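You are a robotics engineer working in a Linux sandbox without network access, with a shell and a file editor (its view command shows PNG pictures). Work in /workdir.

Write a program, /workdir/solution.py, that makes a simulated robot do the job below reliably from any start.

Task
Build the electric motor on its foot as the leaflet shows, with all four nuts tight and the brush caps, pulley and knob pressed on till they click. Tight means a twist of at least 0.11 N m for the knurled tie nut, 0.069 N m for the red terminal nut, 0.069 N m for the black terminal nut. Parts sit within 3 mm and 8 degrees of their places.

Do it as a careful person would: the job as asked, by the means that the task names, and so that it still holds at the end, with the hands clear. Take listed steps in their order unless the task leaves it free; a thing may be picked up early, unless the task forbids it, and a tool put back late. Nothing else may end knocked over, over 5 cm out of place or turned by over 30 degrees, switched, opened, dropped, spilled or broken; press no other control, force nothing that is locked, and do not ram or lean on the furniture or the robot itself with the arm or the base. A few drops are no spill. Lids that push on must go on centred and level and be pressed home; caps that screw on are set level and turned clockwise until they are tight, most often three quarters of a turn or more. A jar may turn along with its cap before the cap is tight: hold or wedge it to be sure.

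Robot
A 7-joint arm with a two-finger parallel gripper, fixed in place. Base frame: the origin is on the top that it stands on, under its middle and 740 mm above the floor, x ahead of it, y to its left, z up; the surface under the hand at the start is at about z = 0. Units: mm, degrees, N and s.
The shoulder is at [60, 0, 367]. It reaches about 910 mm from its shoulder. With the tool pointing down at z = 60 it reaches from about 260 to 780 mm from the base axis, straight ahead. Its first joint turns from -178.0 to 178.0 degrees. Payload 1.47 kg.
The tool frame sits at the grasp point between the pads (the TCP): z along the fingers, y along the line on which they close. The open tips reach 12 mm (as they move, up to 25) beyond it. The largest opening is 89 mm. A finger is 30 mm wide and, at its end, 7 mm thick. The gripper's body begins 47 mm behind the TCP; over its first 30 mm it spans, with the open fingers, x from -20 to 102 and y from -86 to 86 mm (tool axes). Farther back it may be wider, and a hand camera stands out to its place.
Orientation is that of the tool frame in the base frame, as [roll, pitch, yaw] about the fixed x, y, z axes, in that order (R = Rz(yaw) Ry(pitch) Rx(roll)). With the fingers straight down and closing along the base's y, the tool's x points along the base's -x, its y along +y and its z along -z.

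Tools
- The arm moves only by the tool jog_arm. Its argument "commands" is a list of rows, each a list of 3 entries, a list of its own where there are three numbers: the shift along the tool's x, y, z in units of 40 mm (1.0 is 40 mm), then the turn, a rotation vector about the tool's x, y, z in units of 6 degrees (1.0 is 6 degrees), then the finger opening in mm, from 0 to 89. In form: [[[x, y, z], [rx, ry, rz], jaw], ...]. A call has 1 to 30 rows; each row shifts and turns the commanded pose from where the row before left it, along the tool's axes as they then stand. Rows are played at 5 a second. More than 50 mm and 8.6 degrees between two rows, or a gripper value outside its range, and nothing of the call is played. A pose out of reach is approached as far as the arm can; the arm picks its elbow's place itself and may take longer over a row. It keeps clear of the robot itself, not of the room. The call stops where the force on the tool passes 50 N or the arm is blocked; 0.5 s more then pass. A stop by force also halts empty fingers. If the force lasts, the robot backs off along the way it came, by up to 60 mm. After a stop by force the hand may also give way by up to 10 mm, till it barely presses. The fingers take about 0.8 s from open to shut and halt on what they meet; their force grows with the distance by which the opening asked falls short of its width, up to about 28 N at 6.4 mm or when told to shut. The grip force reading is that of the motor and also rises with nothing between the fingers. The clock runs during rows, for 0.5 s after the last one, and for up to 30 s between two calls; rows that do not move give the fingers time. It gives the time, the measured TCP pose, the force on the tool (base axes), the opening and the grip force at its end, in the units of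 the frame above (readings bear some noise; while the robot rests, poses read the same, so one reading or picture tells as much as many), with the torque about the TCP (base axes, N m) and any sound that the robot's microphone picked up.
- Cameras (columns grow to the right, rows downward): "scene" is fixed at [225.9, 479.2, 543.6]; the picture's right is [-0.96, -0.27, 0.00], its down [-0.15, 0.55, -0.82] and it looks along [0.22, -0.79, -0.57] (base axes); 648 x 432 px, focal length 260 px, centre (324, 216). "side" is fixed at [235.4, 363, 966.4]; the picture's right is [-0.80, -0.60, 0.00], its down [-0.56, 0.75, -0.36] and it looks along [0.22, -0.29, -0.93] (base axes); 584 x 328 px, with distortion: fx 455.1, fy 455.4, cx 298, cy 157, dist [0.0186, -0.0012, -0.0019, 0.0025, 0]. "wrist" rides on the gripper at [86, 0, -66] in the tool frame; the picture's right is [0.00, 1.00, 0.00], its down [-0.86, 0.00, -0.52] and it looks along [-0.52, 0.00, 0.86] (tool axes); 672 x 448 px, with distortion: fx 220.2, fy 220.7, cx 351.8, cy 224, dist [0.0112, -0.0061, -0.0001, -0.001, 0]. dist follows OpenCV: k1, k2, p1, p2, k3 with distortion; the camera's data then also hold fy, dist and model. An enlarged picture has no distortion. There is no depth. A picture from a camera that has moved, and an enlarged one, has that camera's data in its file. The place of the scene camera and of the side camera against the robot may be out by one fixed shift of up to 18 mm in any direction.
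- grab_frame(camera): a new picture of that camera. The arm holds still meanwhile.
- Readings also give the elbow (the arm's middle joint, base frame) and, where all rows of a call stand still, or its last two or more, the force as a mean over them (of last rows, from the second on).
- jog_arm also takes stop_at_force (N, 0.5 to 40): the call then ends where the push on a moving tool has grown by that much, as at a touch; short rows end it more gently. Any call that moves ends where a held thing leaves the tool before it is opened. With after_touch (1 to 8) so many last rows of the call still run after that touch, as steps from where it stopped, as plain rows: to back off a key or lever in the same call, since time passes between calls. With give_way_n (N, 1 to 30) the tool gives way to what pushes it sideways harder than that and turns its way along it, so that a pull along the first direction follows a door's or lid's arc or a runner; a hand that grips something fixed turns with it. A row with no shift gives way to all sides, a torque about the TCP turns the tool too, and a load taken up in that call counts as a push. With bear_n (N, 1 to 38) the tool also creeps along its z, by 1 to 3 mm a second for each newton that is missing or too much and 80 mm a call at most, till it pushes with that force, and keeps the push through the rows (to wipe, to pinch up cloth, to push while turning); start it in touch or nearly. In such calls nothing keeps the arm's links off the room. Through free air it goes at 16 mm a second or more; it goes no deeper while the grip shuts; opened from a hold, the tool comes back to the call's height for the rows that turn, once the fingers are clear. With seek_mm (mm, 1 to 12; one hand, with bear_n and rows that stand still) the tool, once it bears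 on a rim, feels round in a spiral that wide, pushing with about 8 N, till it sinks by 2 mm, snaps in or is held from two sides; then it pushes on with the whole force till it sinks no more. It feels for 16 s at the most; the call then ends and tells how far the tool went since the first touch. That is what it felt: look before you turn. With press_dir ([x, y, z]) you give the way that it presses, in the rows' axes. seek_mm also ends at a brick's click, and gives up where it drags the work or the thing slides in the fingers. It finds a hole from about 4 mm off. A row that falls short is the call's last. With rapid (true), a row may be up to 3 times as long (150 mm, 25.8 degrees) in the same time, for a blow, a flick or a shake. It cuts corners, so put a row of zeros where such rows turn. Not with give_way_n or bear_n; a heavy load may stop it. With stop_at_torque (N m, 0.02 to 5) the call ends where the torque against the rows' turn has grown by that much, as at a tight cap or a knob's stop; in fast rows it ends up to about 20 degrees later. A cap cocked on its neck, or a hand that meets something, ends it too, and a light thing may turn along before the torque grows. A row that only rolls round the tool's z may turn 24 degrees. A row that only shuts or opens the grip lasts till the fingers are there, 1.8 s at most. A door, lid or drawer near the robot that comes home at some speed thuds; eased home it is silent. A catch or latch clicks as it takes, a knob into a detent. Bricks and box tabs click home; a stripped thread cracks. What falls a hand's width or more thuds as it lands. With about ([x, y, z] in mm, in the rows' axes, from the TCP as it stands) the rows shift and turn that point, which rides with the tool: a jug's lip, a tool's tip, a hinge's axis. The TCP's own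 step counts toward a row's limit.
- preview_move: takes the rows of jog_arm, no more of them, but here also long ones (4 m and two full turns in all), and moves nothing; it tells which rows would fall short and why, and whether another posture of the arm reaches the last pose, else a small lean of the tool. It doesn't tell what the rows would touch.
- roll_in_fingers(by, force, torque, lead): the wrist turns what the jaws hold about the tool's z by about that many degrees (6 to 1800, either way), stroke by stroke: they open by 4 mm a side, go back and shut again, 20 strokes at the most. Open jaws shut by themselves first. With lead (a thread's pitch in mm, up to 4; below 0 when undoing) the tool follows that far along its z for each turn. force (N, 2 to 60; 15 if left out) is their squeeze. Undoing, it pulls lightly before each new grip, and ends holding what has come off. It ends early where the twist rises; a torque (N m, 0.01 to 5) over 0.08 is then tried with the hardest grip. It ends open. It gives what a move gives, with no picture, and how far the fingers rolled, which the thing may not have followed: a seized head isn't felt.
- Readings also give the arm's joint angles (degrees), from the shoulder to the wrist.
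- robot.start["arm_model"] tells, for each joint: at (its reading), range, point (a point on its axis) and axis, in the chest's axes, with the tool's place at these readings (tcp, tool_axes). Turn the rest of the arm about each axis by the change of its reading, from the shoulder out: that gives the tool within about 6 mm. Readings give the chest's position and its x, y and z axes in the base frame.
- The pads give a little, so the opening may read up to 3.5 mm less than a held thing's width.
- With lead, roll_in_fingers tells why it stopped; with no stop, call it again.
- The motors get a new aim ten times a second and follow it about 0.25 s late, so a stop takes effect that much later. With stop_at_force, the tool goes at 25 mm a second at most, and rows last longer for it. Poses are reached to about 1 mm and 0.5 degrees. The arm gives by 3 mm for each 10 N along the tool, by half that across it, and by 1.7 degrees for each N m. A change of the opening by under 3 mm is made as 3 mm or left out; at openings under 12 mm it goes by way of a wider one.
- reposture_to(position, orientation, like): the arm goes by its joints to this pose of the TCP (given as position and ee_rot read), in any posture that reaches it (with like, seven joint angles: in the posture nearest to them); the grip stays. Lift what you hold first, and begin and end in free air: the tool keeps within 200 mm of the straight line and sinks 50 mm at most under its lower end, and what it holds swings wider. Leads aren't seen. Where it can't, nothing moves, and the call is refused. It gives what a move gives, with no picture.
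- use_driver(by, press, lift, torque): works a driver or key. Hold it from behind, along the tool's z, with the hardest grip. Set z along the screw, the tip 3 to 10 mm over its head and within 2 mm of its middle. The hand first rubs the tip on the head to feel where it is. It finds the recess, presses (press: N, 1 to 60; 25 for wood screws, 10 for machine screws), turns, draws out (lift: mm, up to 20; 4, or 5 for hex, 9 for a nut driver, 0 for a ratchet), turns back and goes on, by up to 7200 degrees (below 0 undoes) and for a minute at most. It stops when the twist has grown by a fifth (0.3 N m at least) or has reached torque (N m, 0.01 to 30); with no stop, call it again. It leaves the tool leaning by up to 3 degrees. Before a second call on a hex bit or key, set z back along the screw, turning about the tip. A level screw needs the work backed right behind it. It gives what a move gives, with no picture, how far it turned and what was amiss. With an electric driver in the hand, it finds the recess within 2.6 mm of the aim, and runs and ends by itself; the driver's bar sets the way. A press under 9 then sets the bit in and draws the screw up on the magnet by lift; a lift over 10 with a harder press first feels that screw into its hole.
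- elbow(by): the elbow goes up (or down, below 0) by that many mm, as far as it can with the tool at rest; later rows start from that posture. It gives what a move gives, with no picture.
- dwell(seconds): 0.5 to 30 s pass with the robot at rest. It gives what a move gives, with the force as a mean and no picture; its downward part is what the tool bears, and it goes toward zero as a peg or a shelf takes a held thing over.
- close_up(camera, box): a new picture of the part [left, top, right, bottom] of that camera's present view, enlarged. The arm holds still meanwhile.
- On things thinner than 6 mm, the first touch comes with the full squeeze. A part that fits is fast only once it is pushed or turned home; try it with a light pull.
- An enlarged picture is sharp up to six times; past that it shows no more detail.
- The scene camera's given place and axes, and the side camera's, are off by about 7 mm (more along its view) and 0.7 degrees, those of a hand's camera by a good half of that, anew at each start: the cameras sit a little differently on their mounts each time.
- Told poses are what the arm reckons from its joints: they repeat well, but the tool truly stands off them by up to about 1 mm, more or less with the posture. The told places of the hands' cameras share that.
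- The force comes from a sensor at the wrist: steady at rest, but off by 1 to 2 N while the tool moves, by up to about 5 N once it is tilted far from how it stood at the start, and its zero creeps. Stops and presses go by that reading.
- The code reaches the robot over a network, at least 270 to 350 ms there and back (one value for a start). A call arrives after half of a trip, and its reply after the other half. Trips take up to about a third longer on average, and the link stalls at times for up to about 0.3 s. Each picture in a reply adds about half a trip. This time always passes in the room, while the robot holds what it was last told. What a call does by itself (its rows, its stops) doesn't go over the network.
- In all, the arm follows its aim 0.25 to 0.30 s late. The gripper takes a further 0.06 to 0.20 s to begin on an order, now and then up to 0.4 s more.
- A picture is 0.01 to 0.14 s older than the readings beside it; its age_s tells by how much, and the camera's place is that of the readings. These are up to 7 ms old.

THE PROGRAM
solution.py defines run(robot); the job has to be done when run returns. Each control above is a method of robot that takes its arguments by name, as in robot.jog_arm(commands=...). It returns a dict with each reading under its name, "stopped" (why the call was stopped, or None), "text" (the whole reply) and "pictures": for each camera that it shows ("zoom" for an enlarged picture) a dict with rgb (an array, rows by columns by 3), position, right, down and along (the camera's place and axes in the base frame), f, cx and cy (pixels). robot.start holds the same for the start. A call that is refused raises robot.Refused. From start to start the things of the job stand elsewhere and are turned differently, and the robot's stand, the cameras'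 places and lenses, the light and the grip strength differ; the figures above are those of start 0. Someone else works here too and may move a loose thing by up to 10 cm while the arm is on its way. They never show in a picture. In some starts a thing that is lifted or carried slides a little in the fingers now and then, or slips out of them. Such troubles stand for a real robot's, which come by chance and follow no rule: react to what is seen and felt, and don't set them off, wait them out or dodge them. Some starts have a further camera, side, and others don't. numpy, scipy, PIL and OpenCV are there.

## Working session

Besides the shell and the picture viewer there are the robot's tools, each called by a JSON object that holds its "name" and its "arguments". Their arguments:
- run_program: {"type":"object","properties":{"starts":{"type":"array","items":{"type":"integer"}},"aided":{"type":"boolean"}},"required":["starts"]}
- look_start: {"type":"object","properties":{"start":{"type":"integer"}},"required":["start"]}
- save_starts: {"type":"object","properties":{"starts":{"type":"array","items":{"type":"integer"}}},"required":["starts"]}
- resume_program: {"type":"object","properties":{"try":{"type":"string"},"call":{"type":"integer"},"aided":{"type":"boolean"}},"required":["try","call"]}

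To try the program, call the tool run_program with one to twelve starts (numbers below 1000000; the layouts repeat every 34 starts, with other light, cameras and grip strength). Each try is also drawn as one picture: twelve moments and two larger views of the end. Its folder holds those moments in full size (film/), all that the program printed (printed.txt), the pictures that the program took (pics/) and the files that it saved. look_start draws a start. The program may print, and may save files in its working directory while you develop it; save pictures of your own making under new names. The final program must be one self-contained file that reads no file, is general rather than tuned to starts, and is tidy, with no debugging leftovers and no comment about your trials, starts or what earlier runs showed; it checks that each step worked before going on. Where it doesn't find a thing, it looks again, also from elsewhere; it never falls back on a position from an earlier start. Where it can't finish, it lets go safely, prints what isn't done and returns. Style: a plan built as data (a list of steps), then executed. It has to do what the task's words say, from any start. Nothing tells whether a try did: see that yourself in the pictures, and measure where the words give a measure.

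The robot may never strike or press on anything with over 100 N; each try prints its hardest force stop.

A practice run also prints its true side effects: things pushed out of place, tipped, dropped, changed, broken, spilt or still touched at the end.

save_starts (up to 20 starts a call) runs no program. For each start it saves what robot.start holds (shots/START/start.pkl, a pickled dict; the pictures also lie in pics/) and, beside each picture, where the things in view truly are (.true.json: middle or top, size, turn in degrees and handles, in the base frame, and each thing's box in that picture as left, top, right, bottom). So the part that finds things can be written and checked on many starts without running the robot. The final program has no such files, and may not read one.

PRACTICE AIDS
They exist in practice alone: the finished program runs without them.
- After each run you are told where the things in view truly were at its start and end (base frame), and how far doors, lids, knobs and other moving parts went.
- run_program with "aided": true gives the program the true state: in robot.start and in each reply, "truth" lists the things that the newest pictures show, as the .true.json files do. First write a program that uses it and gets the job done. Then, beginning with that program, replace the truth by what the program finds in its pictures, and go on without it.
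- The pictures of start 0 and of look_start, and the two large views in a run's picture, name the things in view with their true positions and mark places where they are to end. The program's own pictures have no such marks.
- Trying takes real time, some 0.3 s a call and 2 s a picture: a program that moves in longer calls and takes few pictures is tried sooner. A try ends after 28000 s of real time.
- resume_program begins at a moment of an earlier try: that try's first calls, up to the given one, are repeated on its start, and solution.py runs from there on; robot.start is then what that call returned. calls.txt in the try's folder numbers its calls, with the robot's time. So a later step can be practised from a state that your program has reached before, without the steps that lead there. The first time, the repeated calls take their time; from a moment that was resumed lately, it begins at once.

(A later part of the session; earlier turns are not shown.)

```bash
cd /workdir && cat src/00_head.py src/10_geometry.py src/20_shapes.py src/25_plan.py
```

```text
"""Builds the electric motor on its foot, step by step as the leaflet shows."""

from collections import namedtuple
from functools import lru_cache
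from itertools import islice

import cv2
import numpy as np
from scipy import ndimage
from scipy.optimize import least_squares
from scipy.spatial.transform import Rotation
# ---------------------------------------------------------------- geometry

UP = np.array([0.0, 0.0, 1.0])


def vec(*parts):
    return np.hstack(parts).astype(float)


def unit(v):
    return v / np.maximum(np.linalg.norm(v, axis=-1, keepdims=True), 1e-12)


def wrap(angle, period=360.0):
    return (angle + period / 2) % period - period / 2


def bearing(v):
    return float(np.degrees(np.arctan2(v[1], v[0])))


def turn(degrees):
    """The rotation matrix of a rotation vector given in degrees."""
    return cv2.Rodrigues(np.radians(np.asarray(degrees, float)))[0]


def turn_of(matrix):
    return np.degrees(Rotation.from_matrix(matrix).as_rotvec())


def spin(yaw):
    return turn([0, 0, yaw])


def pointing_down(yaw):
    """Tool axes with the fingers straight down and the camera's side at this bearing."""
    return spin(yaw) @ np.diag([1.0, -1.0, -1.0])


class Pose:
    """A place and three axes; calling it carries points out of its frame."""

    def __init__(self, p=(0, 0, 0), R=None):
        self.p = np.array(p, float)
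        self.R = np.eye(3) if R is None else np.array(R, float)

    def __call__(self, points):
        return np.asarray(points, float) @ self.R.T + self.p

    def __mul__(self, other):
        return Pose(self(other.p), self.R @ other.R)

    def inside(self, points):
        return (np.asarray(points, float) - self.p) @ self.R

    def inverse(self):
        return Pose(-self.p @ self.R, self.R.T)

    def shifted(self, shift):
        return Pose(self.p + shift, self.R)

    def raised(self, height):
        return self.shifted(height * UP)

    def at_height(self, z):
        return Pose(vec(self.p[:2], z), self.R)

    def towards(self, other, share):
        return Pose(self.p + share * (other.p - self.p), self.R @ turn(share * turn_of(self.R.T @ other.R)))

    def apart(self, other):
        return np.linalg.norm(other.p - self.p), np.linalg.norm(turn_of(self.R.T @ other.R))

    @property
    def yaw(self):
        return bearing(self.R[:, 0])

    @property
    def lean(self):
        return float(np.degrees(np.arccos(np.clip(self.R[2, 2], -1, 1))))


def flat(x, y, z=0.0, yaw=0.0):
    return Pose([x, y, z], spin(yaw))


def ring(radius, count):
    angle = (np.arange(count) + 0.5) * 2 * np.pi / count
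    return radius * np.stack([np.cos(angle), np.sin(angle)], 1)


def directions(count):
    """Unit vectors spread evenly over all directions."""
    z, angle = 1 - (2 * np.arange(count) + 1) / count, np.arange(count) * np.pi * (3 - np.sqrt(5))
    return with_z(np.sqrt(1 - z * z)[:, None] * np.stack([np.cos(angle), np.sin(angle)], 1), z)


def lattice(*axes):
    return np.stack(np.meshgrid(*axes, indexing='ij'), -1)


def spread(low, high, step):
    return np.linspace(low, high, int(np.ceil((high - low) / step)) + 1)


def with_z(xy, z):
    xy = np.asarray(xy, float)
    return np.concatenate([xy, np.broadcast_to(np.asarray(z, float), xy.shape[:-1])[..., None]], -1)


class Solid:
    """An upright prism, round (a radius) or a polygon (anticlockwise), with round holes (x, y, radius).

    marks tells which edges a picture shows well: t top rim, b bottom rim, f rim of the face seen, s sides, h holes.
    """

    def __init__(self, outline, low, high, at=(0, 0), holes=(), marks='tbsh'):
        self.round = np.isscalar(outline)
        self.corners = (ring(outline, 24) if self.round else np.array(outline, float)) + at
        self.middle = self.corners.mean(0)
        self.radius = np.linalg.norm(self.corners - self.middle, axis=1).max()
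        self.low, self.high, self.holes, self.marks = low, high, holes, marks

    def beyond(self, xy):
        """How far these points lie outside the outline (below 0 inside)."""
        if self.round:
            return np.linalg.norm(xy - self.middle, axis=-1) - self.radius
        side = np.roll(self.corners, -1, 0) - self.corners
        rel = xy[..., None, :] - self.corners
        along = np.clip((rel * side).sum(-1) / (side * side).sum(-1), 0, 1)
        distance = np.linalg.norm(rel - along[..., None] * side, axis=-1).min(-1)
        straddles = (rel[..., 1] >= 0) != (rel[..., 1] >= side[:, 1])
        left = (rel[..., 0] * side[:, 1] - rel[..., 1] * side[:, 0]) * np.sign(side[:, 1]) < 0
        return np.where((straddles & left).sum(-1) % 2 == 1, -distance, distance)

    def distance(self, points):
        out = self.beyond(points[..., :2])
        over = np.maximum(points[..., 2] - self.high, self.low - points[..., 2])
        return np.hypot(np.maximum(out, 0), np.maximum(over, 0)) + np.minimum(np.maximum(out, over), 0)

    def depth(self, points):
        """How deep these points lie in its material."""
        bores = [np.linalg.norm(points[..., :2] - (x, y), axis=-1) - radius for x, y, radius in self.holes]
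        return np.min([-self.distance(points), *bores], 0)

    def hides(self, points, eye, slack=-0.15):
        """Whether the solid, grown by slack, stands between these points and the eye."""
        ray = eye - points
        rise = np.where(np.abs(ray[:, 2]) < 1e-6, 1e-6, ray[:, 2])
        ends = (np.array([[self.low - slack], [self.high + slack]]) - points[:, 2]) / rise
        first, last = np.clip(ends.min(0), 0, 1), np.clip(ends.max(0), 0, 1)
        across, offset = ray[:, :2], points[:, :2] - self.middle
        nearest = np.clip(-(offset * across).sum(1) / ((across * across).sum(1) + 1e-9), first, last)
        hit = (last > first) & (np.linalg.norm(offset + nearest[:, None] * across, axis=1) < self.radius + slack)
        if not self.round and hit.any():
            share = first[hit, None] + (last - first)[hit, None] * np.linspace(0, 1, 9)
            hit[hit] = self.beyond(points[hit, None, :2] + share[..., None] * across[hit, None]).min(1) < slack
        return hit

    def rim(self, step):
        """Points along the outline and the way that it runs there."""
        if self.round:
            return circle_rim(self.middle, self.radius, step)
        points, ways = [], []
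        for a, b in zip(self.corners, np.roll(self.corners, -1, 0)):
            count = max(1, int(np.linalg.norm(b - a) / step))
            points.append(a + (b - a) * ((np.arange(count) + 0.5) / count)[:, None])
            ways.append(np.tile(unit(b - a), (count, 1)))
        return np.vstack(points), np.vstack(ways)

    def skin(self, step):
        """Points all over its outside."""
        low, high = self.corners.min(0), self.corners.max(0)
        face = lattice(*[spread(a, b, step) for a, b in zip(low, high)]).reshape(-1, 2)
        face = face[self.beyond(face) < 0.01]
        rim = self.rim(step)[0]
        return np.vstack([with_z(face, self.low), with_z(face, self.high)]
                         + [with_z(rim, z) for z in spread(self.low, self.high, step)])

    def edges(self, eye, step):
        """Lists of (points, directions) on the edges that face the eye."""
        found = []
        xy, way = self.rim(step)
        facing = ((eye[:2] - xy) * way[:, ::-1] * [1, -1]).sum(1) > 0
        for mark, z, open_side in (('t', self.high, eye[2] > self.high), ('b', self.low, eye[2] < self.low)):
            if mark in self.marks or open_side and 'f' in self.marks:
                keep = facing | open_side
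                found.append((with_z(xy[keep], z), with_z(way[keep], 0)))
        if 'h' in self.marks and not self.low <= eye[2] <= self.high:
            for x, y, radius in self.holes:
                xy, way = circle_rim(np.array([x, y]), radius, step * 0.6)
                found.append((with_z(xy, self.high if eye[2] > self.high else self.low), with_z(way, 0)))
        reach = np.linalg.norm(eye[:2] - self.middle)
        if 's' in self.marks and self.round and reach > 2 * self.radius:
            to_eye, sine = unit(eye[:2] - self.middle), self.radius / reach
            count = max(1, int((self.high - self.low) * reach / np.linalg.norm(eye - vec(self.middle, 0)) / step))
            z = self.low + (self.high - self.low) * (np.arange(count) + 0.5) / count
            for side in (-1, 1):
                out = sine * to_eye + side * np.sqrt(1 - sine ** 2) * to_eye[::-1] * [-1, 1]
                found.append((with_z(np.tile(self.middle + self.radius * out, (count, 1)), z), np.tile(UP, (count, 1))))
        return found


def circle_rim(centre, radius, step):
    out = ring(1.0, max(10, int(2 * np.pi * radius / step)))
    return centre + radius * out, out[:, ::-1] * [-1, 1]


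def slab(length, width, corner=0.0):
    x, y = length / 2, width / 2
    if not corner:
        return [(x, -y), (x, y), (-x, y), (-x, -y)]
    return mirrored([(x - corner, -y), (x, corner - y), (x, y - corner), (x - corner, y)])


def mirrored(half):
    return list(half) + [(-x, y) for x, y in reversed(half)]


def hidden(points, eye, screens, slack=-0.15):
    """Which points the (pose, solids) pairs hide from the eye."""
    out = np.zeros(len(points), bool)
    for pose, solids in screens:
        local, local_eye = pose.inside(points), pose.inside(eye)
        for solid in solids:
            out |= solid.hides(local, local_eye, slack)
    return out
# ---------------------------------------------------------------- the kit

PLATE_TOP = 14.0
ROD, PIN, HOLDER, FRONT = 42.0, (24.0, 41.0), 13.0, -52.0
RED_POST, BLACK_POST, SWITCH_POST = (-58.0, FRONT), (-14.0, FRONT), (48.0, FRONT)
BRUSH_HOLES = (-19, 19)


def post(radius, low, tip, flat_radius, at=(0, 0)):
    """A pin with a pointed end."""
    return [Solid(radius, low, tip - 2.2, at, marks='s'), Solid(flat_radius, tip - 2.2, tip, at, marks='t')]


FOOT = [Solid(slab(152, 132, 3), 0, 13, (0, -6.3), marks=''),
        Solid(slab(146, 126, 3), 13, PLATE_TOP, (0, -6.3), marks=''),
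        Solid(slab(190, 18), 0, 5, marks=''),
        Solid(9, PLATE_TOP, 24, holes=[(0, 0, 2.2)]),
        Solid(11, PLATE_TOP, 19, RED_POST), Solid(11, PLATE_TOP, 19, BLACK_POST),
        Solid(17, PLATE_TOP, 17, SWITCH_POST),
        *post(2.5, 19, 26, 1.4, RED_POST), *post(2.5, 19, 26, 1.4, BLACK_POST), *post(2, 17, 38, 0.9, SWITCH_POST),
        *post(2.5, PLATE_TOP, 75, 1.4, (-ROD, 0)), *post(2.5, PLATE_TOP, 75, 1.4, (ROD, 0)),
        *post(2, PLATE_TOP, 34, 0.9, (-PIN[0], PIN[1])), *post(2, PLATE_TOP, 34, 0.9, PIN)]
FOOT_HOLES = np.array([(12.7 * i, 12.7 * j - 6.0, PLATE_TOP - 0.5) for i in range(-5, 6) for j in range(-4, 5)
                       if (j > -3 or 0 <= i <= 2) and not (j in (0, 1) and abs(i) in (0, 3))])

TERMINAL_NUT = [Solid(9.3, 0, 1.5, holes=[(0, 0, 2.7), (0, 0, 4.5)], marks='bh'),
                Solid(9.3, 1.5, 12, holes=[(0, 0, 2.85)], marks='tsh')]
SHAPES = {
    'steel spacer': [Solid(6.9, 0, 11.9, holes=[(0, 0, 3)])],
    'brass spacer': [Solid(6.9, 0, 15.9, holes=[(0, 0, 3)])],
    'field core': [Solid(mirrored([(30, -27), (52, -14), (52, 14), (41, 20.5), (41, 50), (38, 53), (30.5, 53),
                                   (30.5, 27)]), 0, 18, holes=[(-ROD, 0, 2.8), (ROD, 0, 2.8), (0, 0, 19.5)])],
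    'field coil': [Solid(slab(11, 24, 1.5), 0, 43, (x, 0), [(x, 0, 2.4)]) for x in (-24, 24)]
    + [Solid(slab(37, 17), 13, 29, marks='')],
    'armature': [Solid(17, 33, 39.6, marks='ts'), Solid(18, 12, 29, marks='bs'), Solid(2, 0, 12, marks=''),
                 *post(2, 39.6, 86, 0.9)],
    'brush plate': [Solid(mirrored([(16, -24), (53, -9), (53, 9), (16, 24)]), 0, 2.9, marks='tfh',
                          holes=[(-ROD, 0, 2.9), (ROD, 0, 2.9), (0, 0, 2.4), (0, -HOLDER, 3.3), (0, HOLDER, 3.3)])]
    + [Solid(4.8, 2.9, 11, (0, y), [(0, y, 3.3)], marks='th') for y in (-HOLDER, HOLDER)],
    'tie nut': [Solid(9.6, 0.8, 10, holes=[(0, 0, 2.8)]), Solid(8.3, 0, 0.8, holes=[(0, 0, 2.8)], marks='bh')],
    'carbon brush': [Solid(3, 0, 16), Solid(3, 16, 24, marks='ts')],
    'brush cap': [Solid(7, 0, 1, holes=[(0, 0, 5.2)], marks='bh'), Solid(7, 1, 16.5, marks='ts')],
    'pulley': [Solid(13, 0, 2, holes=[(0, 0, 2.4)], marks='bh'), Solid(13, 2, 9.3, marks='t'), Solid(6, 9.3, 12.8)],
    'red nut': TERMINAL_NUT,
    'black nut': TERMINAL_NUT,
    'switch wheel': [Solid(15.5, 0, 0.5, holes=[(0, 0, 2.4)], marks='bh'), Solid(15.5, 0.5, 2.5, marks='t'),
                     Solid(6.8, 2.5, 12, holes=[(0, 0, 2.4)])],
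    'switch knob': [Solid(8, 0, 11.5, holes=[(0, 0, 2.4)]), Solid(6.5, 11.5, 13, marks='t')],
    'brush block': [Solid(slab(72, 28, 3), 0, 12, holes=[(x, 0, 3.4) for x in BRUSH_HOLES], marks='tb')],
    'spare block': [Solid(slab(48, 48, 3), 0, 13, holes=[(0, 0, 2.2)])],
}

PLATE_REST = [Solid(slab(64, 10), 0, 4)] + [Solid(slab(10, 40), 0, 9, (x, 0)) for x in (-37, 37)]
ALIKE_ENDS = ('steel spacer', 'brass spacer', 'field core', 'field coil')

# Lightness, red against green and yellow against blue of each kind (of a brush's copper end), as against the bench.
PAINTS = {
    'steel spacer': (-0.2, 0.02, 0.01), 'brass spacer': (-0.3, 0.15, 0.38), 'field core': (-0.15, 0.05, 0.04),
    'field coil': (-0.6, 0.39, 0.18), 'armature': (-0.35, 0.18, 0.11), 'brush plate': (-0.25, 0.37, 0.17),
    'tie nut': (-0.1, 0.13, 0.42), 'carbon brush': (-0.4, 0.35, 0.28), 'brush cap': (-0.65, 0.02, 0.01),
    'pulley': (-0.2, -0.27, 0.02), 'red nut': (-0.45, 0.67, 0.03), 'black nut': (-0.65, 0.02, 0.01),
    'switch wheel': (0, 0.43, 0.4), 'switch knob': (0, 0.08, 0.15), 'brush block': (0, 0.3, 0.35),
    'spare block': (0, 0.3, 0.35),
}

# How things may rest, as (tilt, height of what they rest on): the usual way first, then on a side or upside down.
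RESTS = {kind: [((0, 0), 0), ((0, 90), 0), ((0, 180), 0)] for kind in SHAPES}
RESTS.update({
    'field core': [((0, 0), 0), ((0, 180), 0)],
    'field coil': [((0, 0), 0), ((90, 0), 0), ((180, 0), 0)],
    'armature': [((0, 0), 0), ((0, 35), 0), ((0, 90), 0)],
    'brush plate': [((0, 0), 9), ((0, 0), 0), ((0, 180), 0)],
    'carbon brush': [((0, 90), 0), ((0, 0), 0)],
    'switch wheel': [((0, 0), 0), ((0, 137), 0), ((0, 180), 0)],
    'brush block': [((0, 0), 0)], 'spare block': [((0, 0), 0)],
})
# How a part is gripped: across this width, the finger tips this high over its underside (a leaning hand's lower
# corner no lower than floor), closing along this bearing of its own frame (None for round parts). The pads can
# touch it between the two heights of span, at this x of the part. The fingers come to it wider than it by play.
# A spare grip only serves to move a part into the open.
Grip = namedtuple('Grip', 'width tips floor closing span x play', defaults=(0, 14))
GRIPS = {
    'steel spacer': Grip(13.8, 2, 1.6, None, (0, 12)),
    'brass spacer': Grip(13.8, 3, 1.6, None, (0, 16)),
    'field core': Grip(54, 3, 1.6, 90, (0, 18)),
    'field coil': Grip(59, 32.5, 32, 0, (26, 43)),
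    'armature': Grip(4, 52, 44, None, (48, 82)),
    'brush plate': Grip(48, -3, -7.4, 90, (0, 3)),
    'tie nut': Grip(19.2, 2, 1.6, None, (1, 10)),
    'carbon brush': Grip(6, 14, 13, None, (4, 24)),
    'brush cap': Grip(14, 4, 2, None, (0, 16)),
    'pulley': Grip(26, 1.6, 1.6, None, (0, 9)),
    'red nut': Grip(19.4, 2.5, 1.6, None, (0, 12)),
    'black nut': Grip(19.4, 2.5, 1.6, None, (0, 12)),
    'switch wheel': Grip(13.6, 4.2, 4, None, (3, 12)),
    'switch knob': Grip(16, 2.5, 1.6, None, (0, 11.5)),
}
SPARE_GRIPS = {'field coil': [Grip(24, 22, 12, 90, (5, 43), x) for x in (-24, 24)],
               'switch wheel': [Grip(33.5, 1.6, 1.6, None, (0, 2.5))]}
# The tilts at which flat parts are let go to turn them up, as they can't lie on a side; from 66 they tip upright.
SLANTS = {'switch wheel': (0, 66, 137), 'brush plate': (0, 66, 180)}

# ---------------------------------------------------------------- the plan

# A step sets a part at a place of the foot. Its underside meets the pin or hole at the height entry, is let go at
# rest and ends at seat: by itself, screwed down to a torque (N m), or pressed till it clicks.
Step = namedtuple('Step', 'part at entry rest seat torque click', defaults=(0, False))
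PLAN = [
    Step('steel spacer', (-ROD, 0), 75, 14, 14),
    Step('steel spacer', (ROD, 0), 75, 14, 14),
    Step('field core', (0, 0), 75, 26, 26),
    Step('brass spacer', (-ROD, 0), 75, 44, 44),
    Step('brass spacer', (ROD, 0), 75, 44, 44),
    Step('field coil', (0, PIN[1]), 34, 14, 14),
    Step('armature', (0, 0), 34, 16, 16),
    Step('brush plate', (0, 0), 102, 60, 60),
    Step('tie nut', (-ROD, 0), 75, 68, 63, torque=0.15),
    Step('tie nut', (ROD, 0), 75, 68, 63, torque=0.15),
    Step('carbon brush', (0, HOLDER), 71, 60, 55.6),
    Step('carbon brush', (0, -HOLDER), 71, 60, 55.6),
    Step('brush cap', (0, HOLDER), 79.6, 67.2, 66, click=True),
    Step('brush cap', (0, -HOLDER), 79.6, 67.2, 66, click=True),
    Step('pulley', (0, 0), 102, 93.5, 92.3, click=True),
    Step('black nut', BLACK_POST, 26, 24, 19, torque=0.11),
    Step('red nut', RED_POST, 26, 24, 19, torque=0.11),
    Step('switch wheel', SWITCH_POST, 38, 17, 17),
    Step('switch knob', SWITCH_POST, 38, 30.4, 29.3, click=True),
]
```

```bash
cd /workdir && cat src/30_view.py src/45_eye.py; sed -n 200,300p src/65_find.py
```

```text
# ---------------------------------------------------------------- pictures

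class View:
    """A picture with its camera. The mount corrects the camera's told place."""

    def __init__(self, picture, mount=None, screens=()):
        self.rgb = np.ascontiguousarray(picture['rgb'])
        u, _, vt = np.linalg.svd(np.stack([picture['right'], picture['down'], picture['along']], 1))
        self.told = Pose(picture['position'], u @ vt)
        self.camera = self.told * (mount or Pose())
        self.focal = np.array([picture['f'], picture.get('fy', picture['f'])], float)
        self.centre = np.array([picture['cx'], picture['cy']], float) - 0.5
        self.dist = picture.get('dist')
        self.size = np.array(self.rgb.shape[1::-1])
        self.screens = list(screens)

    @property
    def eye(self):
        return self.camera.p

    def project(self, points, camera=None):
        local = (camera or self.camera).inside(points)
        xy = local[..., :2] / np.maximum(local[..., 2:], 1e-3)
        if self.dist is not None:
            k1, k2, p1, p2, k3 = self.dist
            x, y = xy[..., 0], xy[..., 1]
            r = np.minimum(x * x + y * y, 4.0)
            xy = xy * (1 + r * (k1 + r * (k2 + r * k3)))[..., None] + (r < 4.0)[..., None] * np.stack(
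                [2 * p1 * x * y + p2 * (r + 2 * x * x), p1 * (r + 2 * y * y) + 2 * p2 * x * y], -1)
        return np.clip(xy * self.focal + self.centre, -1e4, 1e4)

    def on_level(self, pixels, z):
        """Where the rays of these pixels meet the level z."""
        xy = (np.asarray(pixels, float) - self.centre) / self.focal
        ray = with_z(xy, 1) @ self.camera.R.T
        return self.eye + ray * ((z - self.eye[2]) / ray[..., 2])[..., None]

    def holds(self, pixels, margin=2):
        return ((pixels >= margin) & (pixels <= self.size - 1 - margin)).all(-1)

    def scale(self, point):
        """Pixels to the millimetre at this point."""
        return self.focal[0] / max(self.camera.inside(point)[2], 1.0)

    @lru_cache(maxsize=8)
    def tone(self, blur):
        """The picture, smoothed, on a scale on which light and shade keep a contrast's size."""
        return np.log(cv2.GaussianBlur(self.rgb.astype(np.float32), (0, 0), blur) + 24)

    def sample(self, pixels, image=None):
        image = self.rgb if image is None else image
        grid = pixels.reshape(-1, pixels.shape[-2], 2).astype(np.float32)
        rows = [cv2.remap(image, grid[i:i + 30000], None, cv2.INTER_LINEAR, borderMode=cv2.BORDER_REPLICATE)
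                for i in range(0, len(grid), 30000)]
        return np.concatenate(rows).reshape(pixels.shape[:-1] + image.shape[2:])

    def edges(self, solids, pose, step, screens=()):
        """Points (in the thing's frame) on its edges in plain sight, and the edges' normals in the picture."""
        eye = pose.inside(self.eye)
        found = [edge for solid in solids for edge in solid.edges(eye, step)]
        points, ways = np.vstack([edge[0] for edge in found]), np.vstack([edge[1] for edge in found])
        pixels = self.project(pose(points))
        keep = self.holds(pixels, 4) & ~hidden(points, eye, [(Pose(), solids)])
        keep &= ~hidden(pose(points), self.eye, self.screens + list(screens), 0.4)
        along = unit(self.project(pose(points + 0.1 * ways)) - pixels)
        return points[keep], along[keep, ::-1] * [-1, 1]

    def contrast(self, pixels, normals, offsets, blur):
        """The colour step across each edge at these offsets along its normal, smoothed along the edge."""
        along = normals[:, ::-1] * [1, -1]
        line = pixels[:, None] + normals[:, None] * offsets[None, :, None]
        image, step = self.tone(blur), 0
        for slide in (-1.2 * blur, 1.2 * blur):
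            centre = line + slide * along[:, None]
            step = step + (self.sample(centre + blur * normals[:, None], image)
                           - self.sample(centre - blur * normals[:, None], image))
        return np.linalg.norm(step, axis=-1) / 2

    def find_edges(self, pixels, normals, reach):
        """For each expected edge, the offset in pixels of the likeliest true one, and its contrast."""
        blur = 1.0 if reach < 9 else 2.0
        offsets = np.arange(-np.ceil(reach) - 1, np.ceil(reach) + 1.1, 0.5 * blur)
        step = self.contrast(pixels, normals, offsets, blur)
        before, here, after = step[:, :-2], step[:, 1:-1], step[:, 2:]
        merit = ((here >= before) & (here > after)) * np.sqrt(here) * np.exp(-0.7 * (offsets[1:-1] / reach) ** 2)
        rows, best = np.arange(len(pixels)), merit.argmax(1)
        before, here, after = before[rows, best], here[rows, best], after[rows, best]
        between = 0.5 * (before - after) / np.minimum(before + after - 2 * here, -1e-6)
        return offsets[best + 1] + np.clip(between, -1, 1) * 0.5 * blur, here * (merit.max(1) > 0)


Fit = namedtuple('Fit', 'pose support seen')
FAINT = 0.035


def sharpness(view, solids, pose, screens=()):
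    """For points on a thing's edges, how sharply they are seen (0 to 1) and how much they tell of its height."""
    points, normals = view.edges(solids, pose, sum(2 * solid.radius for solid in solids) / 130, screens)
    if not len(points):
        return np.zeros((2, 0))
    pixels = view.project(pose(points))
    steps = view.contrast(pixels, normals, np.array([-1, -0.25, 0, 0.25, 1]) * view.scale(pose.p), 1.0)
    ridge = np.maximum(steps[:, 1:4].max(1) - steps[:, [0, 4]].mean(1), 0)
    upward = unit(view.project(pose(points) + UP) - pixels)
    return np.stack([ridge / (ridge + 2 * FAINT), (upward * normals).sum(1) ** 2])


def edge_field(tone):
    """An image's sharp edges as complex numbers: their strength and twice their normal's direction."""
    edge = ((cv2.Sobel(tone, -1, 0, 1) + 1j * cv2.Sobel(tone, -1, 1, 0)) ** 2).sum(-1) / 64 + 1e-9
    steep = np.sqrt(np.abs(edge))
    ridge = np.maximum(steep - 0.8 * cv2.GaussianBlur(steep, (0, 0), 2.5) - 0.004, 0)
    return np.complex64(edge / np.abs(edge) * ridge / (ridge + FAINT))


def smoothed(field, blur):
    return cv2.GaussianBlur(field[..., None].view(np.float32), (0, 0), blur).view(np.complex64)[..., 0]


def nudged(pose, change):
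    return Pose(pose.p + change[:3], turn(change[3:]) @ pose.R)


def steps_from(reach):
    """Ever smaller distances within which to look for an edge."""
    return [size for size in (4, 2.5, 1.5, 1, 0.6, 0.4) if size <= reach]


def fit_edges(views, solids, pose, freedom, reaches, screens=()):
    """Moves a thing till its edges lie on the pictures' edges.

    freedom gives, for shifts along and turns about the base's axes, how far each may plausibly go (0: fixed).
    The support is the share of its edges that the pictures bear out.
    """
    freedom = np.array(freedom, float)
    free = np.flatnonzero(freedom)
    change, support, seen = np.zeros(6), 0.0, 0
    step = max(0.8, sum(np.ptp(solid.corners, axis=0).max() for solid in solids) / 110)
    for reach in reaches:
        now, rows, gaps, strengths = nudged(pose, change), [], [], []
        for view in views:
            points, normals = view.edges(solids, now, step, screens)
            if len(points):
                pixels, scale = view.project(now(points)), view.scale(now.p)
                offsets, strength = view.find_edges(pixels, normals, max(reach * scale, 1.5))
                slopes = [((view.project(nudged(pose, change + 0.01 * np.eye(6)[i])(points)) - pixels)
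                           * normals).sum(1) / 0.01 for i in free]
                width = max(reach * scale / 3, 0.6)
                rows.append(np.stack(slopes, 1) / width)
                gaps.append(offsets / width)
                strengths.append(strength)
        seen = sum(map(len, gaps))
        if seen < 12:
            return Fit(now, 0.0, seen)
        rows, gaps, strength = np.vstack(rows), np.hstack(gaps), np.hstack(strengths)
        trust, move = np.clip(strength / (3 * FAINT), 0, 1) ** 2, np.zeros(len(free))
        for _ in range(8):
            weight = 0.25 * trust / (1 + (gaps - rows @ move) ** 2) ** 1.5
            move = np.linalg.solve(rows.T @ (rows * weight[:, None]) + np.diag(freedom[free] ** -2.0),
                                   rows.T @ (weight * gaps) - change[free] / freedom[free] ** 2)
        change[free] += move
        support = float(np.mean((np.abs(gaps - rows @ move) < 1.6) * np.clip(strength / FAINT - 0.7, 0, 1)))
    return Fit(nudged(pose, change), support, seen)
# ---------------------------------------------------------------- the cameras

class Eye:
    """Takes pictures and knows how the hand's camera sits."""

    def __init__(self, robot, arm):
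        self.robot, self.arm, self.mount = robot, arm, Pose()
        self.wide = {name: View(picture) for name, picture in robot.start['pictures'].items()}
        self.seat = arm.tool.inverse() * self.wide['wrist'].told

    def camera_at(self, tool):
        return tool * self.seat * self.mount

    def view_of(self, picture, camera):
        if camera != 'wrist':
            return View(picture)
        return View(picture, self.mount, [(self.arm.tool, hand_solids(self.arm.gap))])

    def frame(self, camera='wrist'):
        return self.view_of(self.robot.grab_frame(camera=camera)['pictures'][camera], camera)

    def enlarged(self, middle, zoom, camera='wrist'):
        size = self.wide[camera].size
        half = size / zoom / 2
        middle = np.clip(middle, half, size - half)
        reply = self.robot.close_up(camera=camera, box=vec(middle - half, middle + half).round(2).tolist())
        return self.view_of(reply['pictures']['zoom'], camera)

    def look_at(self, point, span, camera='wrist'):
        """A close-up that shows at least this many millimetres around the point, top to bottom."""
        wide = self.wide[camera]
        pose = self.camera_at(self.arm.tool) if camera == 'wrist' else wide.camera
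        zoom = np.clip(wide.size[1] * pose.inside(point)[2] / (wide.focal[0] * span), 1.05, 6)
        return self.enlarged(wide.project(point, pose) + 0.5, zoom, camera)

    def stance(self, point, height, heading, lean=0.0, back=40.0):
        """A pose for looking at a point: the camera's side at this heading, the TCP that far back from the point."""
        axes = pointing_down(heading) @ turn([0, lean, 0])
        return self.arm.linkage.within_reach(Pose(point - axes @ [back, 0, height], axes))
        if needed in wanted:
            bodies = [(self.foot, FOOT)] + [thing.body for thing in known + found]
            tops = np.round(Room(self.foot, 0, bodies).levels[3][window])
            pool = self.sightings([needed], slice(None), on_bench, count=250)
            pool += [entry for level in np.unique(tops) if 0 < level < 70 and (tops == level).sum() > 250
                     for entry in self.sightings([needed], slice(None), marked & (tops == level), level)]
            accept([(self.scrutinise(thing, bodies), thing) for _, thing in pool if not thing.clashes(bodies, 5)], 0.25)
        return found

    def bare(self):
        """The cells of the room's map in which some picture shows plain bench."""
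        bare = np.zeros(self.size, bool)
        for view, sight in zip(self.views, self.sights):
            tone = view.tone(1.5)
            steep = np.linalg.norm(np.dstack([cv2.Sobel(tone, -1, 1, 0), cv2.Sobel(tone, -1, 0, 1)]), axis=-1) / 8
            tint = opponent(np.exp(tone) - 24) - self.bench
            patches, _ = ndimage.label((steep < 0.03) & (np.abs(tint) < [0.8, 0.05, 0.05]).all(-1) & (sight > 0.5))
            large = np.bincount(patches.ravel()) > 0.03 * patches.size
            cells, plain = self.laid_flat(view, np.float32(large[patches] & (patches > 0)), 0)
            bare[cells] |= plain > 0.5
        before = self.corner - Room.CORNER
        return np.pad(bare, np.transpose([before, Room.SIZE - before - self.size]))

    def ground(self, things):
        """Safe heights for all that is neither bench nor one of the things: the leaflets and other kits."""
        known = surroundings(self.foot, [(self.foot, FOOT)] + [thing.body for thing in things])
        by_stand = cv2.dilate(np.uint8(Room.cover(self.foot.inside(with_z(STAND[0].corners, 0)))), disc(70)) > 0
        clutter = np.uint8(~self.bare() & ~known & ~by_stand)
        clutter = cv2.morphologyEx(clutter, cv2.MORPH_OPEN, disc(5))
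        depth = cv2.distanceTransform(clutter, cv2.DIST_L2, 5)
        far = clutter * (np.arange(Room.SIZE[1]) + Room.CORNER[1] > 130)
        far = cv2.morphologyEx(far, cv2.MORPH_OPEN, np.ones((50, 40), np.uint8))
        run = np.maximum.accumulate(cv2.dilate(far, np.ones((11, 5), np.uint8)), axis=1).cumsum(1)
        leaflets, others = np.minimum(1.8 * run, LEAFLET_TOP), clutter * np.minimum(20 + 2 * depth, 160)
        return np.float32(np.where(run > 0, leaflets, others))


def colours_at(view, points, screens=(), paint=None):
    """The opponent colours of those of the points that are in plain sight.

    Given the paint that is due there, a channel that glare has clipped counts as high as it would be on that paint.
    """
    pixels = view.project(points)
    pixels = pixels[view.holds(pixels) & ~hidden(points, view.eye, view.screens + list(screens))]
    rgb = view.sample(pixels) if len(pixels) else np.zeros((0, 3))
    colours = opponent(rgb)
    if paint is not None:
        tone, due = np.log(rgb + 24.0), vec(paint[1] + paint[2], paint[2], 0)
        tone = np.where(rgb >= 240, (tone - due).max(1, keepdims=True) + due, tone)
        colours[:, 1:] = tone[:, :2] - tone[:, 1:]
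    return colours


def bench_colour(foot, views):
    spots = lattice(spread(-300, 300, 15), spread(-200, 150, 15)).reshape(-1, 2)
    spots = foot(with_z(spots[FOOT[0].beyond(spots) > 15], 0))
    return np.median(np.vstack([colours_at(view, spots) for view in views]), 0)


def paint_match(thing, views, bench, least=0.0):
    """From least to 1, how well the colour seen suits the thing's kind; one poor picture does little harm."""
    due = np.array(PAINTS[thing.kind])
    points = thing.pose(thing.solids[-1].skin(1.2) if thing.kind == 'carbon brush' else skin_of(thing.kind))
    play = np.array([0.45, 0.06, 0.06]) + [0, 0.3, 0.3] * np.abs(due)
    samples = [colours_at(view, points, [thing.body], bench + due) for view in views]
    matches = [np.exp(-0.5 * np.sum(((np.median(colours, 0) - bench - due) / play) ** 2))
               for colours in samples if len(colours) > 5]
    match = (np.max(matches) + np.mean(matches)) / 2 if matches else 0.0
    return (least + (1 - least) * match) * ends_match(thing, views)


def ends_match(thing, views, screens=()):
    """From 0 to 1, how clearly a brush's copper end stands out from its carbon; 1 for the other kinds."""
    if thing.kind != 'carbon brush':
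        return 1.0
    ends = [thing.pose(solid.skin(1.2)) for solid in thing.solids]
    carbon, copper = [np.vstack([colours_at(view, end, [thing.body, *screens]) for view in views]) for end in ends]
    if min(len(carbon), len(copper)) < 6:
        return 0.0
    lighter, redder, _ = np.median(copper, 0) - np.median(carbon, 0)
    return float(np.clip(min(lighter / 0.2, redder / 0.06), 0, 1))


def looks(thing, views, bench):
    """From 0 to 1, how much the pictures show a thing of this colour with plain bench around it."""
    if thing.pose(skin_of(thing.kind))[:, 2].min() > 10:
        return 0.7 * paint_match(thing, views, bench, 0.25)
    around, way = thing.shadow().rim(3)
    around = with_z(around + 5 * way[:, ::-1] * [1, -1], 0)
    colours = np.vstack([colours_at(view, around, [thing.body]) for view in views])
    plain = (np.abs(colours - bench)[:, 1:] < 0.06).all(1).sum() / max(len(colours), 1)
    return paint_match(thing, views, bench) * min(0.3 + plain, 1)


def best_views(views, point, count=3):
    """The pictures that show a point nearest to their middle."""
    pixels = [view.project(point) for view in views]
    shown = [(np.abs(pixel / view.size - 0.5).max(), i) for i, (view, pixel) in enumerate(zip(views, pixels))
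             if view.holds(pixel, 12) and not hidden(point[None], view.eye, view.screens + [(Pose(), ROBOT)])[0]]
    return [views[i] for _, i in sorted(shown)[:count]]
```

```bash
cd /workdir && cat src/40_arm.py src/50_foot.py
```

```text
# ---------------------------------------------------------------- the arm

WIDEST = 89.0
TWIST_LIMIT = 160.0


class Trouble(Exception):
    """A step did not work out as planned."""


def tip_reach(gap):
    """How far the finger tips reach beyond the TCP at this opening."""
    return np.sqrt(55.0 ** 2 - (gap / 2 - 9) ** 2) - 30.0


def hand_boxes(gap, narrowest=None):
    """The hand as boxes [low corner, high corner] in the tool frame, over a range of openings."""
    narrowest = gap if narrowest is None else narrowest
    inner, outer = narrowest / 2, gap / 2
    tip, short = max(tip_reach(gap), tip_reach(narrowest)), min(tip_reach(gap), tip_reach(narrowest))
    finger = [(16, 0, 7, 11, 0), (16, 0, 15, 43, 10.5), (15, 2, 20, 53, 42), (15, 2, 36, 76, 51), (8, 30, 55, 100, 60)]
    boxes = []
    for x, near, far, back, front in finger:
        boxes.append([(-x, inner + near, short - back), (x, outer + far, tip - front)])
        boxes.append([(-x, -outer - far, short - back), (x, -inner - near, tip - front)])
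    return np.array(boxes + [[(-28, -53, -90), (28, 53, -47)], [(-39, -53, -160), (39, 53, -90)],
                             [(-63, -19, -130), (-30, 19, -88)], [(74, -18, -110), (116, 18, -70)],
                             [(30, -8, -140), (90, 8, -92)], [(-46, -46, -300), (46, 46, -160)]], float)


def hand_solids(gap):
    return [Solid(slab(*(high - low)[:2]), low[2], high[2], (low + high)[:2] / 2) for low, high in hand_boxes(gap)[:11]]


@lru_cache(maxsize=None)
def hand_points(gap, narrowest):
    """Points on those faces of the hand that can meet something under it."""
    points = []
    for low, high in hand_boxes(gap, narrowest):
        step = 2.0 if high[2] > -20 else 3.8 if high[2] > -130 else 9.0
        x, y, z = [spread(a, b, step) for a, b in zip(low, high)]
        points += [lattice(x, y, z[-1:]).reshape(-1, 3), lattice(x[[0, -1]], y, z[::2]).reshape(-1, 3)]
    return np.vstack(points)


def swing_of(tool):
    """The rotation vector, level, that leans a tool pointing straight down into this one."""
    axis = np.cross(-UP, tool.R[:, 2])
    return unit(axis) * np.degrees(np.arctan2(np.linalg.norm(axis), -tool.R[2, 2]))


def heading_of(tool):
    return bearing((turn(-swing_of(tool)) @ tool.R)[:, 0])


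def postures_between(first, last):
    return first + spread(0, 1, 2.5 / max(np.abs(last - first)[:-1].max(), 25))[:, None] * (last - first)


class Linkage:
    """What the arm's joints can do."""

    def __init__(self, start):
        model, chest = start['arm_model'], Pose(start['chest position'], np.transpose(start['chest axes']))
        self.at, self.limits = np.array(model['at']), np.array(model['range'])
        self.points, self.axes = chest(model['point']), np.array(model['axis']) @ chest.R.T
        self.tool = chest * Pose(model['tcp'], np.transpose(model['tool_axes']))
        self.shoulder, elbow, wrist = self.points[[1, 3, 5]]
        self.longest = np.linalg.norm(elbow - self.shoulder) + np.linalg.norm(wrist - elbow)
        self.hand_length = (self.tool.p - wrist) @ self.axes[6]
        self.wrist_offset = np.linalg.norm(np.cross(self.tool.p - wrist, self.axes[6]))

    def place(self, joints):
        """The tool's pose and the joints' points and axes in this posture."""
        carry, points, axes = Pose(), [], []
        for point, axis, change in zip(self.points, self.axes, joints - self.at):
            points.append(carry(point))
            axes.append(carry.R @ axis)
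            swung = turn(axis * change)
            carry = carry * Pose(point - swung @ point, swung)
        return carry * self.tool, np.array(points), np.array(axes)

    def posture(self, tool, near=None):
        """The joint angles for a pose, near those given or with elbow and wrist rolled least; else None."""
        plain = vec(self.bearing_of(self.wrist_of(tool)), 20, 0, 110, 0, 50, -self.twist_of(tool))
        first = plain if near is None else near
        joints, stiffness = first, np.array([0, 0, 60.0, 0, 30.0, 0, 0])
        for _ in range(40):
            now, points, axes = self.place(joints)
            miss = vec(tool.p - now.p, 200 * np.radians(turn_of(tool.R @ now.R.T)))
            slopes = np.hstack([np.cross(axes, now.p - points), 200 * axes])
            step = np.degrees(np.linalg.solve(slopes @ slopes.T + np.diag(stiffness + 40),
                                              slopes @ miss - stiffness * np.radians(joints - first)))
            joints = joints + step / max(1, np.abs(step).max() / 25)
            if np.abs(step).max() < 0.3:
                break
        within = (joints > self.limits[:, 0] + 4).all() and (joints < self.limits[:, 1] - 4).all()
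        return joints if np.linalg.norm(miss) < 4 and (within or near is not None) else None

    def forearm(self, joints):
        """Points around the forearm's sides and underside."""
        elbow, wrist = self.place(joints)[1][[3, 5]]
        line = wrist + np.linspace(0, 1, 12)[:, None] * (elbow - wrist)
        return (line[:, None] + np.vstack([with_z(ring(50, 8), -20), [0, 0, -55]])).reshape(-1, 3)

    def bearing_of(self, point):
        return bearing(point - self.shoulder)

    def twist_of(self, tool):
        """The camera's side against the way out from the shoulder; the last joint can't pass 180 degrees."""
        return wrap(heading_of(tool) - self.bearing_of(tool.p))

    def wrist_of(self, tool):
        out, along = spin(self.bearing_of(tool.p))[:, 0], tool.R[:, 2]
        return tool.p - self.hand_length * along - self.wrist_offset * unit(out - (out @ along) * along)

    def slack(self, tool):
        """By how much the arm could still stretch at this pose, and fold without the elbow swinging far back."""
        span = self.wrist_of(tool) - self.shoulder
        nearest = 125 + 0.6 * np.clip(span[2] + 50, 0, 260)
        return self.longest - 6 - np.linalg.norm(span), span @ spin(self.bearing_of(tool.p))[:, 0] - nearest

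    def within_reach(self, tool):
        """The nearest pose, in or out from the shoulder, that the arm reaches with ease."""
        out = spin(self.bearing_of(tool.p))[:, 0]
        for _ in range(150):
            stretch, fold = self.slack(tool)
            if stretch > 4 and fold > 0:
                break
            tool = tool.shifted(out * (3 if fold <= 0 else -3))
        return tool


class Arm:
    """Moves the hand through poses of the base frame and keeps the latest readings."""

    def __init__(self, robot):
        self.robot, self.linkage, self.sounds = robot, Linkage(robot.start), []
        self.read(robot.start)
        self.aim, self.jaw = self.tool, min(self.gap, WIDEST)

    def read(self, reply):
        self.tool = Pose(reply['position'], Rotation.from_euler('xyz', reply['ee_rot'], degrees=True).as_matrix())
        self.gap, self.joints, self.stopped = reply['finger_gap'], np.array(reply['joint angles']), reply['stopped']
        self.force = np.array(reply.get('mean force', reply['contact_force']), float)
        self.sounds += [line for line in reply['text'].splitlines() if line.startswith('heard')]

    def rows(self, path, step):
        """Rows of jog_arm through a path of poses, finger openings (numbers) and pauses (None)."""
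        rows, here = [], self.aim
        for item in path:
            if not isinstance(item, Pose):
                self.jaw = self.jaw if item is None else float(np.clip(item, 0, WIDEST))
                rows.append([[0, 0, 0], [0, 0, 0], self.jaw])
                continue
            start, (shift, angle) = here, here.apart(item)
            count = int(max(1, np.ceil(shift / step), np.ceil(angle / 8.3)))
            for i in range(count):
                there = start.towards(item, (i + 1) / count)
                change = here.inverse() * there
                rows.append([(change.p / 40).tolist(), (turn_of(change.R) / 6).tolist(), self.jaw])
                here = there
        return rows, here

    def play(self, *path, step=40.0, bound=False, **options):
        """Goes along the path. Returns whether the arm got to its end unstopped.

        In free air the measured pose corrects the reckoning of the commanded one; not so where the hand is bound.
        """
        rows, goal = self.rows(path, step)
        for i in range(0, len(rows), 30):
            self.read(self.robot.jog_arm(commands=rows[i:i + 30], **options))
            if self.stopped:
                break
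        shift, angle = goal.apart(self.tool)
        arrived = not self.stopped and shift < 6 and angle < 3
        self.aim = goal.towards(self.tool, 0 if options or bound else 0.25) if arrived else self.tool
        return arrived

    def go(self, *path, **manner):
        """Goes along a path on which nothing is to be met."""
        if not self.play(*path, **manner):
            raise self.hindrance()

    def hindrance(self):
        """The trouble that tells why the last move did not get to its end."""
        return Trouble(f"a move ended early ({(self.stopped or 'the arm fell short').split(';')[0]})")

    def bear(self, force, rows, *path, **options):
        """Presses straight down with this force, however the hand leans: for so many rows, then along the path."""
        self.play(*[None] * rows, *path, bear_n=force, press_dir=(-self.tool.R[2]).tolist(), **options)
        self.aim = self.tool

    def back_off(self, height):
        """Goes straight up out of a touch."""
        self.play(self.aim.raised(height), None, step=6)
        self.aim = self.tool

    def settle(self, goal, within=0.45):
        """Brings the measured pose close to the goal; the joints stick a little, so each try starts from above."""
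        for _ in range(3):
            miss = goal.p - self.tool.p
            if np.linalg.norm(miss[:2]) < within and abs(miss[2]) < 0.8 and goal.apart(self.tool)[1] < 0.45:
                break
            aim = Pose(self.aim.p + 0.7 * miss, turn(0.7 * turn_of(goal.R @ self.tool.R.T)) @ self.aim.R)
            self.play(aim.raised(3), aim, None)

    def swing(self, goal):
        """Goes by the joints to the goal, through air that is known to be free, and takes the upright posture."""
        like = self.linkage.posture(goal)
        if like is None:
            raise Trouble('a pose is out of reach')
        angles = Rotation.from_matrix(goal.R).as_euler('xyz', degrees=True).tolist()
        try:
            self.read(self.robot.reposture_to(position=goal.p.tolist(), orientation=angles, like=like.tolist()))
            self.aim = self.tool
        except self.robot.Refused:
            self.go(*[self.linkage.place(joints)[0] for joints in postures_between(self.joints, like)[1:-1]], goal)
        if self.stopped:
            raise self.hindrance()
# ---------------------------------------------------------------- the foot and the hand camera's mount

def opponent(rgb):
    """Lightness, red against green and yellow against blue, each free of the light's strength."""
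    tone = np.log(rgb.astype(np.float32) + 24)
    return np.stack([tone.mean(-1), tone[..., 0] - tone[..., 1], tone[..., 1] - tone[..., 2]], -1)


def foot_colours(xy):
    """The foot from above, as opponent colours against the bench."""
    patches = [(FOOT[0], (0, 0.3, 0.5)), (FOOT[1], (-0.5, 0.08, 0.03)), (FOOT[3], (0.1, 0.2, 0.8)),
               (FOOT[4], (0, 0.9, 0.1)), (FOOT[6], (-0.2, 0.5, 0.25))]
    colours = np.zeros(xy.shape[:-1] + (3,), np.float32)
    for solid, colour in patches:
        colours[solid.beyond(xy) < 0] = colour
    return colours


def guess_feet(view, count=3):
    """The places on the bench that look most like the foot, with their likeness."""
    cell, weights = 3.0, np.float32([0.35, 1.0, 0.7])
    grid = lattice(np.arange(-300, 951, cell), np.arange(-900, 901, cell))
    points = with_z(grid, PLATE_TOP + 2)
    pixels = view.project(points)
    inside = view.holds(pixels) & (view.camera.inside(points)[..., 2] > 50)
    plan = opponent(view.sample(pixels)) * weights
    plan[~inside] = np.median(plan[inside], 0)
    plan += np.random.default_rng(0).normal(0, 0.02, plan.shape).astype(np.float32)
    patch = lattice(*[np.arange(-96, 97, cell)] * 2)
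    best, best_yaw = -1.0, 0.0
    for yaw in range(0, 360, 8):
        template = cv2.GaussianBlur(foot_colours(patch @ spin(yaw)[:2, :2]) * weights, (0, 0), 1.0)
        likeness = cv2.matchTemplate(plan, template, cv2.TM_CCOEFF_NORMED)
        best_yaw, best = np.where(likeness > best, yaw, best_yaw), np.maximum(best, likeness)
    peaks = np.argwhere(best == ndimage.maximum_filter(best, 21))
    peaks = sorted(map(tuple, peaks), key=lambda peak: -best[peak])[:count]
    half = len(patch) // 2
    return [(float(best[i, j]), flat(*grid[i + half, j + half], 0, best_yaw[i, j])) for i, j in peaks]


def lay_on_holes(view, foot):
    """The pose near this one that has the bearing on a brass spot and the holes on wood-coloured ones."""
    cell, half = 0.5, 90
    near = lattice(*[np.arange(-36.0, 37)] * 2)
    rgb = cv2.GaussianBlur(view.sample(view.project(foot(with_z(near, 22)))).astype(np.float32), (0, 0), 5)
    foot = foot * flat(*near.reshape(-1, 2)[(rgb[..., 1] - rgb[..., 2]).argmax()])
    patch = with_z(lattice(*[np.arange(-half, half, cell)] * 2), FOOT_HOLES[0, 2])
    wood = opponent(view.sample(view.project(foot(patch))))[..., 1:].sum(-1)
    spots = np.clip(cv2.GaussianBlur(wood, (0, 0), 1.3 / cell) - cv2.GaussianBlur(wood, (0, 0), 3.5 / cell), -0.1, 0.1)
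    shifts = lattice(*[np.arange(-5, 5.1, 0.5)] * 2).reshape(-1, 2)
    best = (-np.inf, foot)
    for yaw in np.arange(-9, 9.1):
        for scale in np.arange(0.92, 1.09, 0.02):
            holes = scale * FOOT_HOLES[:, :2] @ spin(yaw)[:2, :2].T
            index = np.clip(np.round((shifts[:, None] + holes + half) / cell).astype(int), 0, len(spots) - 1)
            score = spots[index[..., 0], index[..., 1]].mean(1)
            if score.max() > best[0]:
                best = (score.max(), foot * flat(*shifts[score.argmax()], 0, yaw))
    return best[1]


def find_holes(view, foot, screens=()):
    """The foot's holes that the picture shows near their expected places: their points and pixels."""
    patch = with_z(lattice(*[np.arange(-5.5, 5.6, 0.25)] * 2), 0)
    radius = np.linalg.norm(patch, axis=-1)
    centres = foot(FOOT_HOLES)
    clear = ~hidden(centres, view.eye, [(foot, FOOT[3:])] + view.screens + list(screens), 2.0)
    for _ in range(2):
        pixels = view.project(centres[:, None, None] + patch)
        rgb = view.sample(pixels).astype(float)
        wood = rgb[..., 0] - rgb[..., 2]
        ground = np.median(wood[:, radius > 4], 1)[:, None, None]
        peak = np.percentile(wood[:, radius < 4], 93, 1)[:, None, None]
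        share = (wood - ground) / np.maximum(peak - ground, 1)
        spot = np.clip(2 * share - 0.5, 0, 1) * (radius < 4.5)
        area = spot.sum((1, 2))
        centres = centres + (spot[..., None] * patch).sum((1, 2)) / np.maximum(area, 1)[:, None]
    good = (clear & view.holds(pixels).all((1, 2)) & ((peak - ground).ravel() > 9) & (np.abs(area / 16 - 12.5) < 5)
            & (np.percentile(share[:, radius > 4], 97, 1) < 0.4))
    return FOOT_HOLES[good], view.project(centres[good])


def fit_foot(views, foot, mount):
    """Fits the foot's place and the camera's mount to the holes. Also gives how many holes agree in each view."""
    state = vec(mount.p, turn_of(mount.R), foot.p[:2], foot.yaw)
    usual = np.array([5, 5, 10, 0.5, 0.5, 0.5])

    def poses(x):
        return flat(x[6], x[7], 0, x[8]), Pose(x[:3], turn(x[3:6]))

    def misses(x, sightings):
        place, seat = poses(x)
        return [(view.project(place(points), view.told * seat) - pixels) / view.scale(place.p)
                for view, (points, pixels) in zip(views, sightings)]

    for rough in (True, False):
        foot, mount = poses(state)
        for view in views:
            view.camera = view.told * mount
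        sightings = [find_holes(view, lay_on_holes(view, foot) if rough else foot) for view in views]
        state = least_squares(lambda x: vec(np.vstack(misses(x, sightings)).ravel(), 0.6 * x[:6] / usual),
                              state, loss='soft_l1', f_scale=0.4).x
    return *poses(state), [int((np.linalg.norm(miss, axis=1) < 0.9).sum()) for miss in misses(state, sightings)]
```

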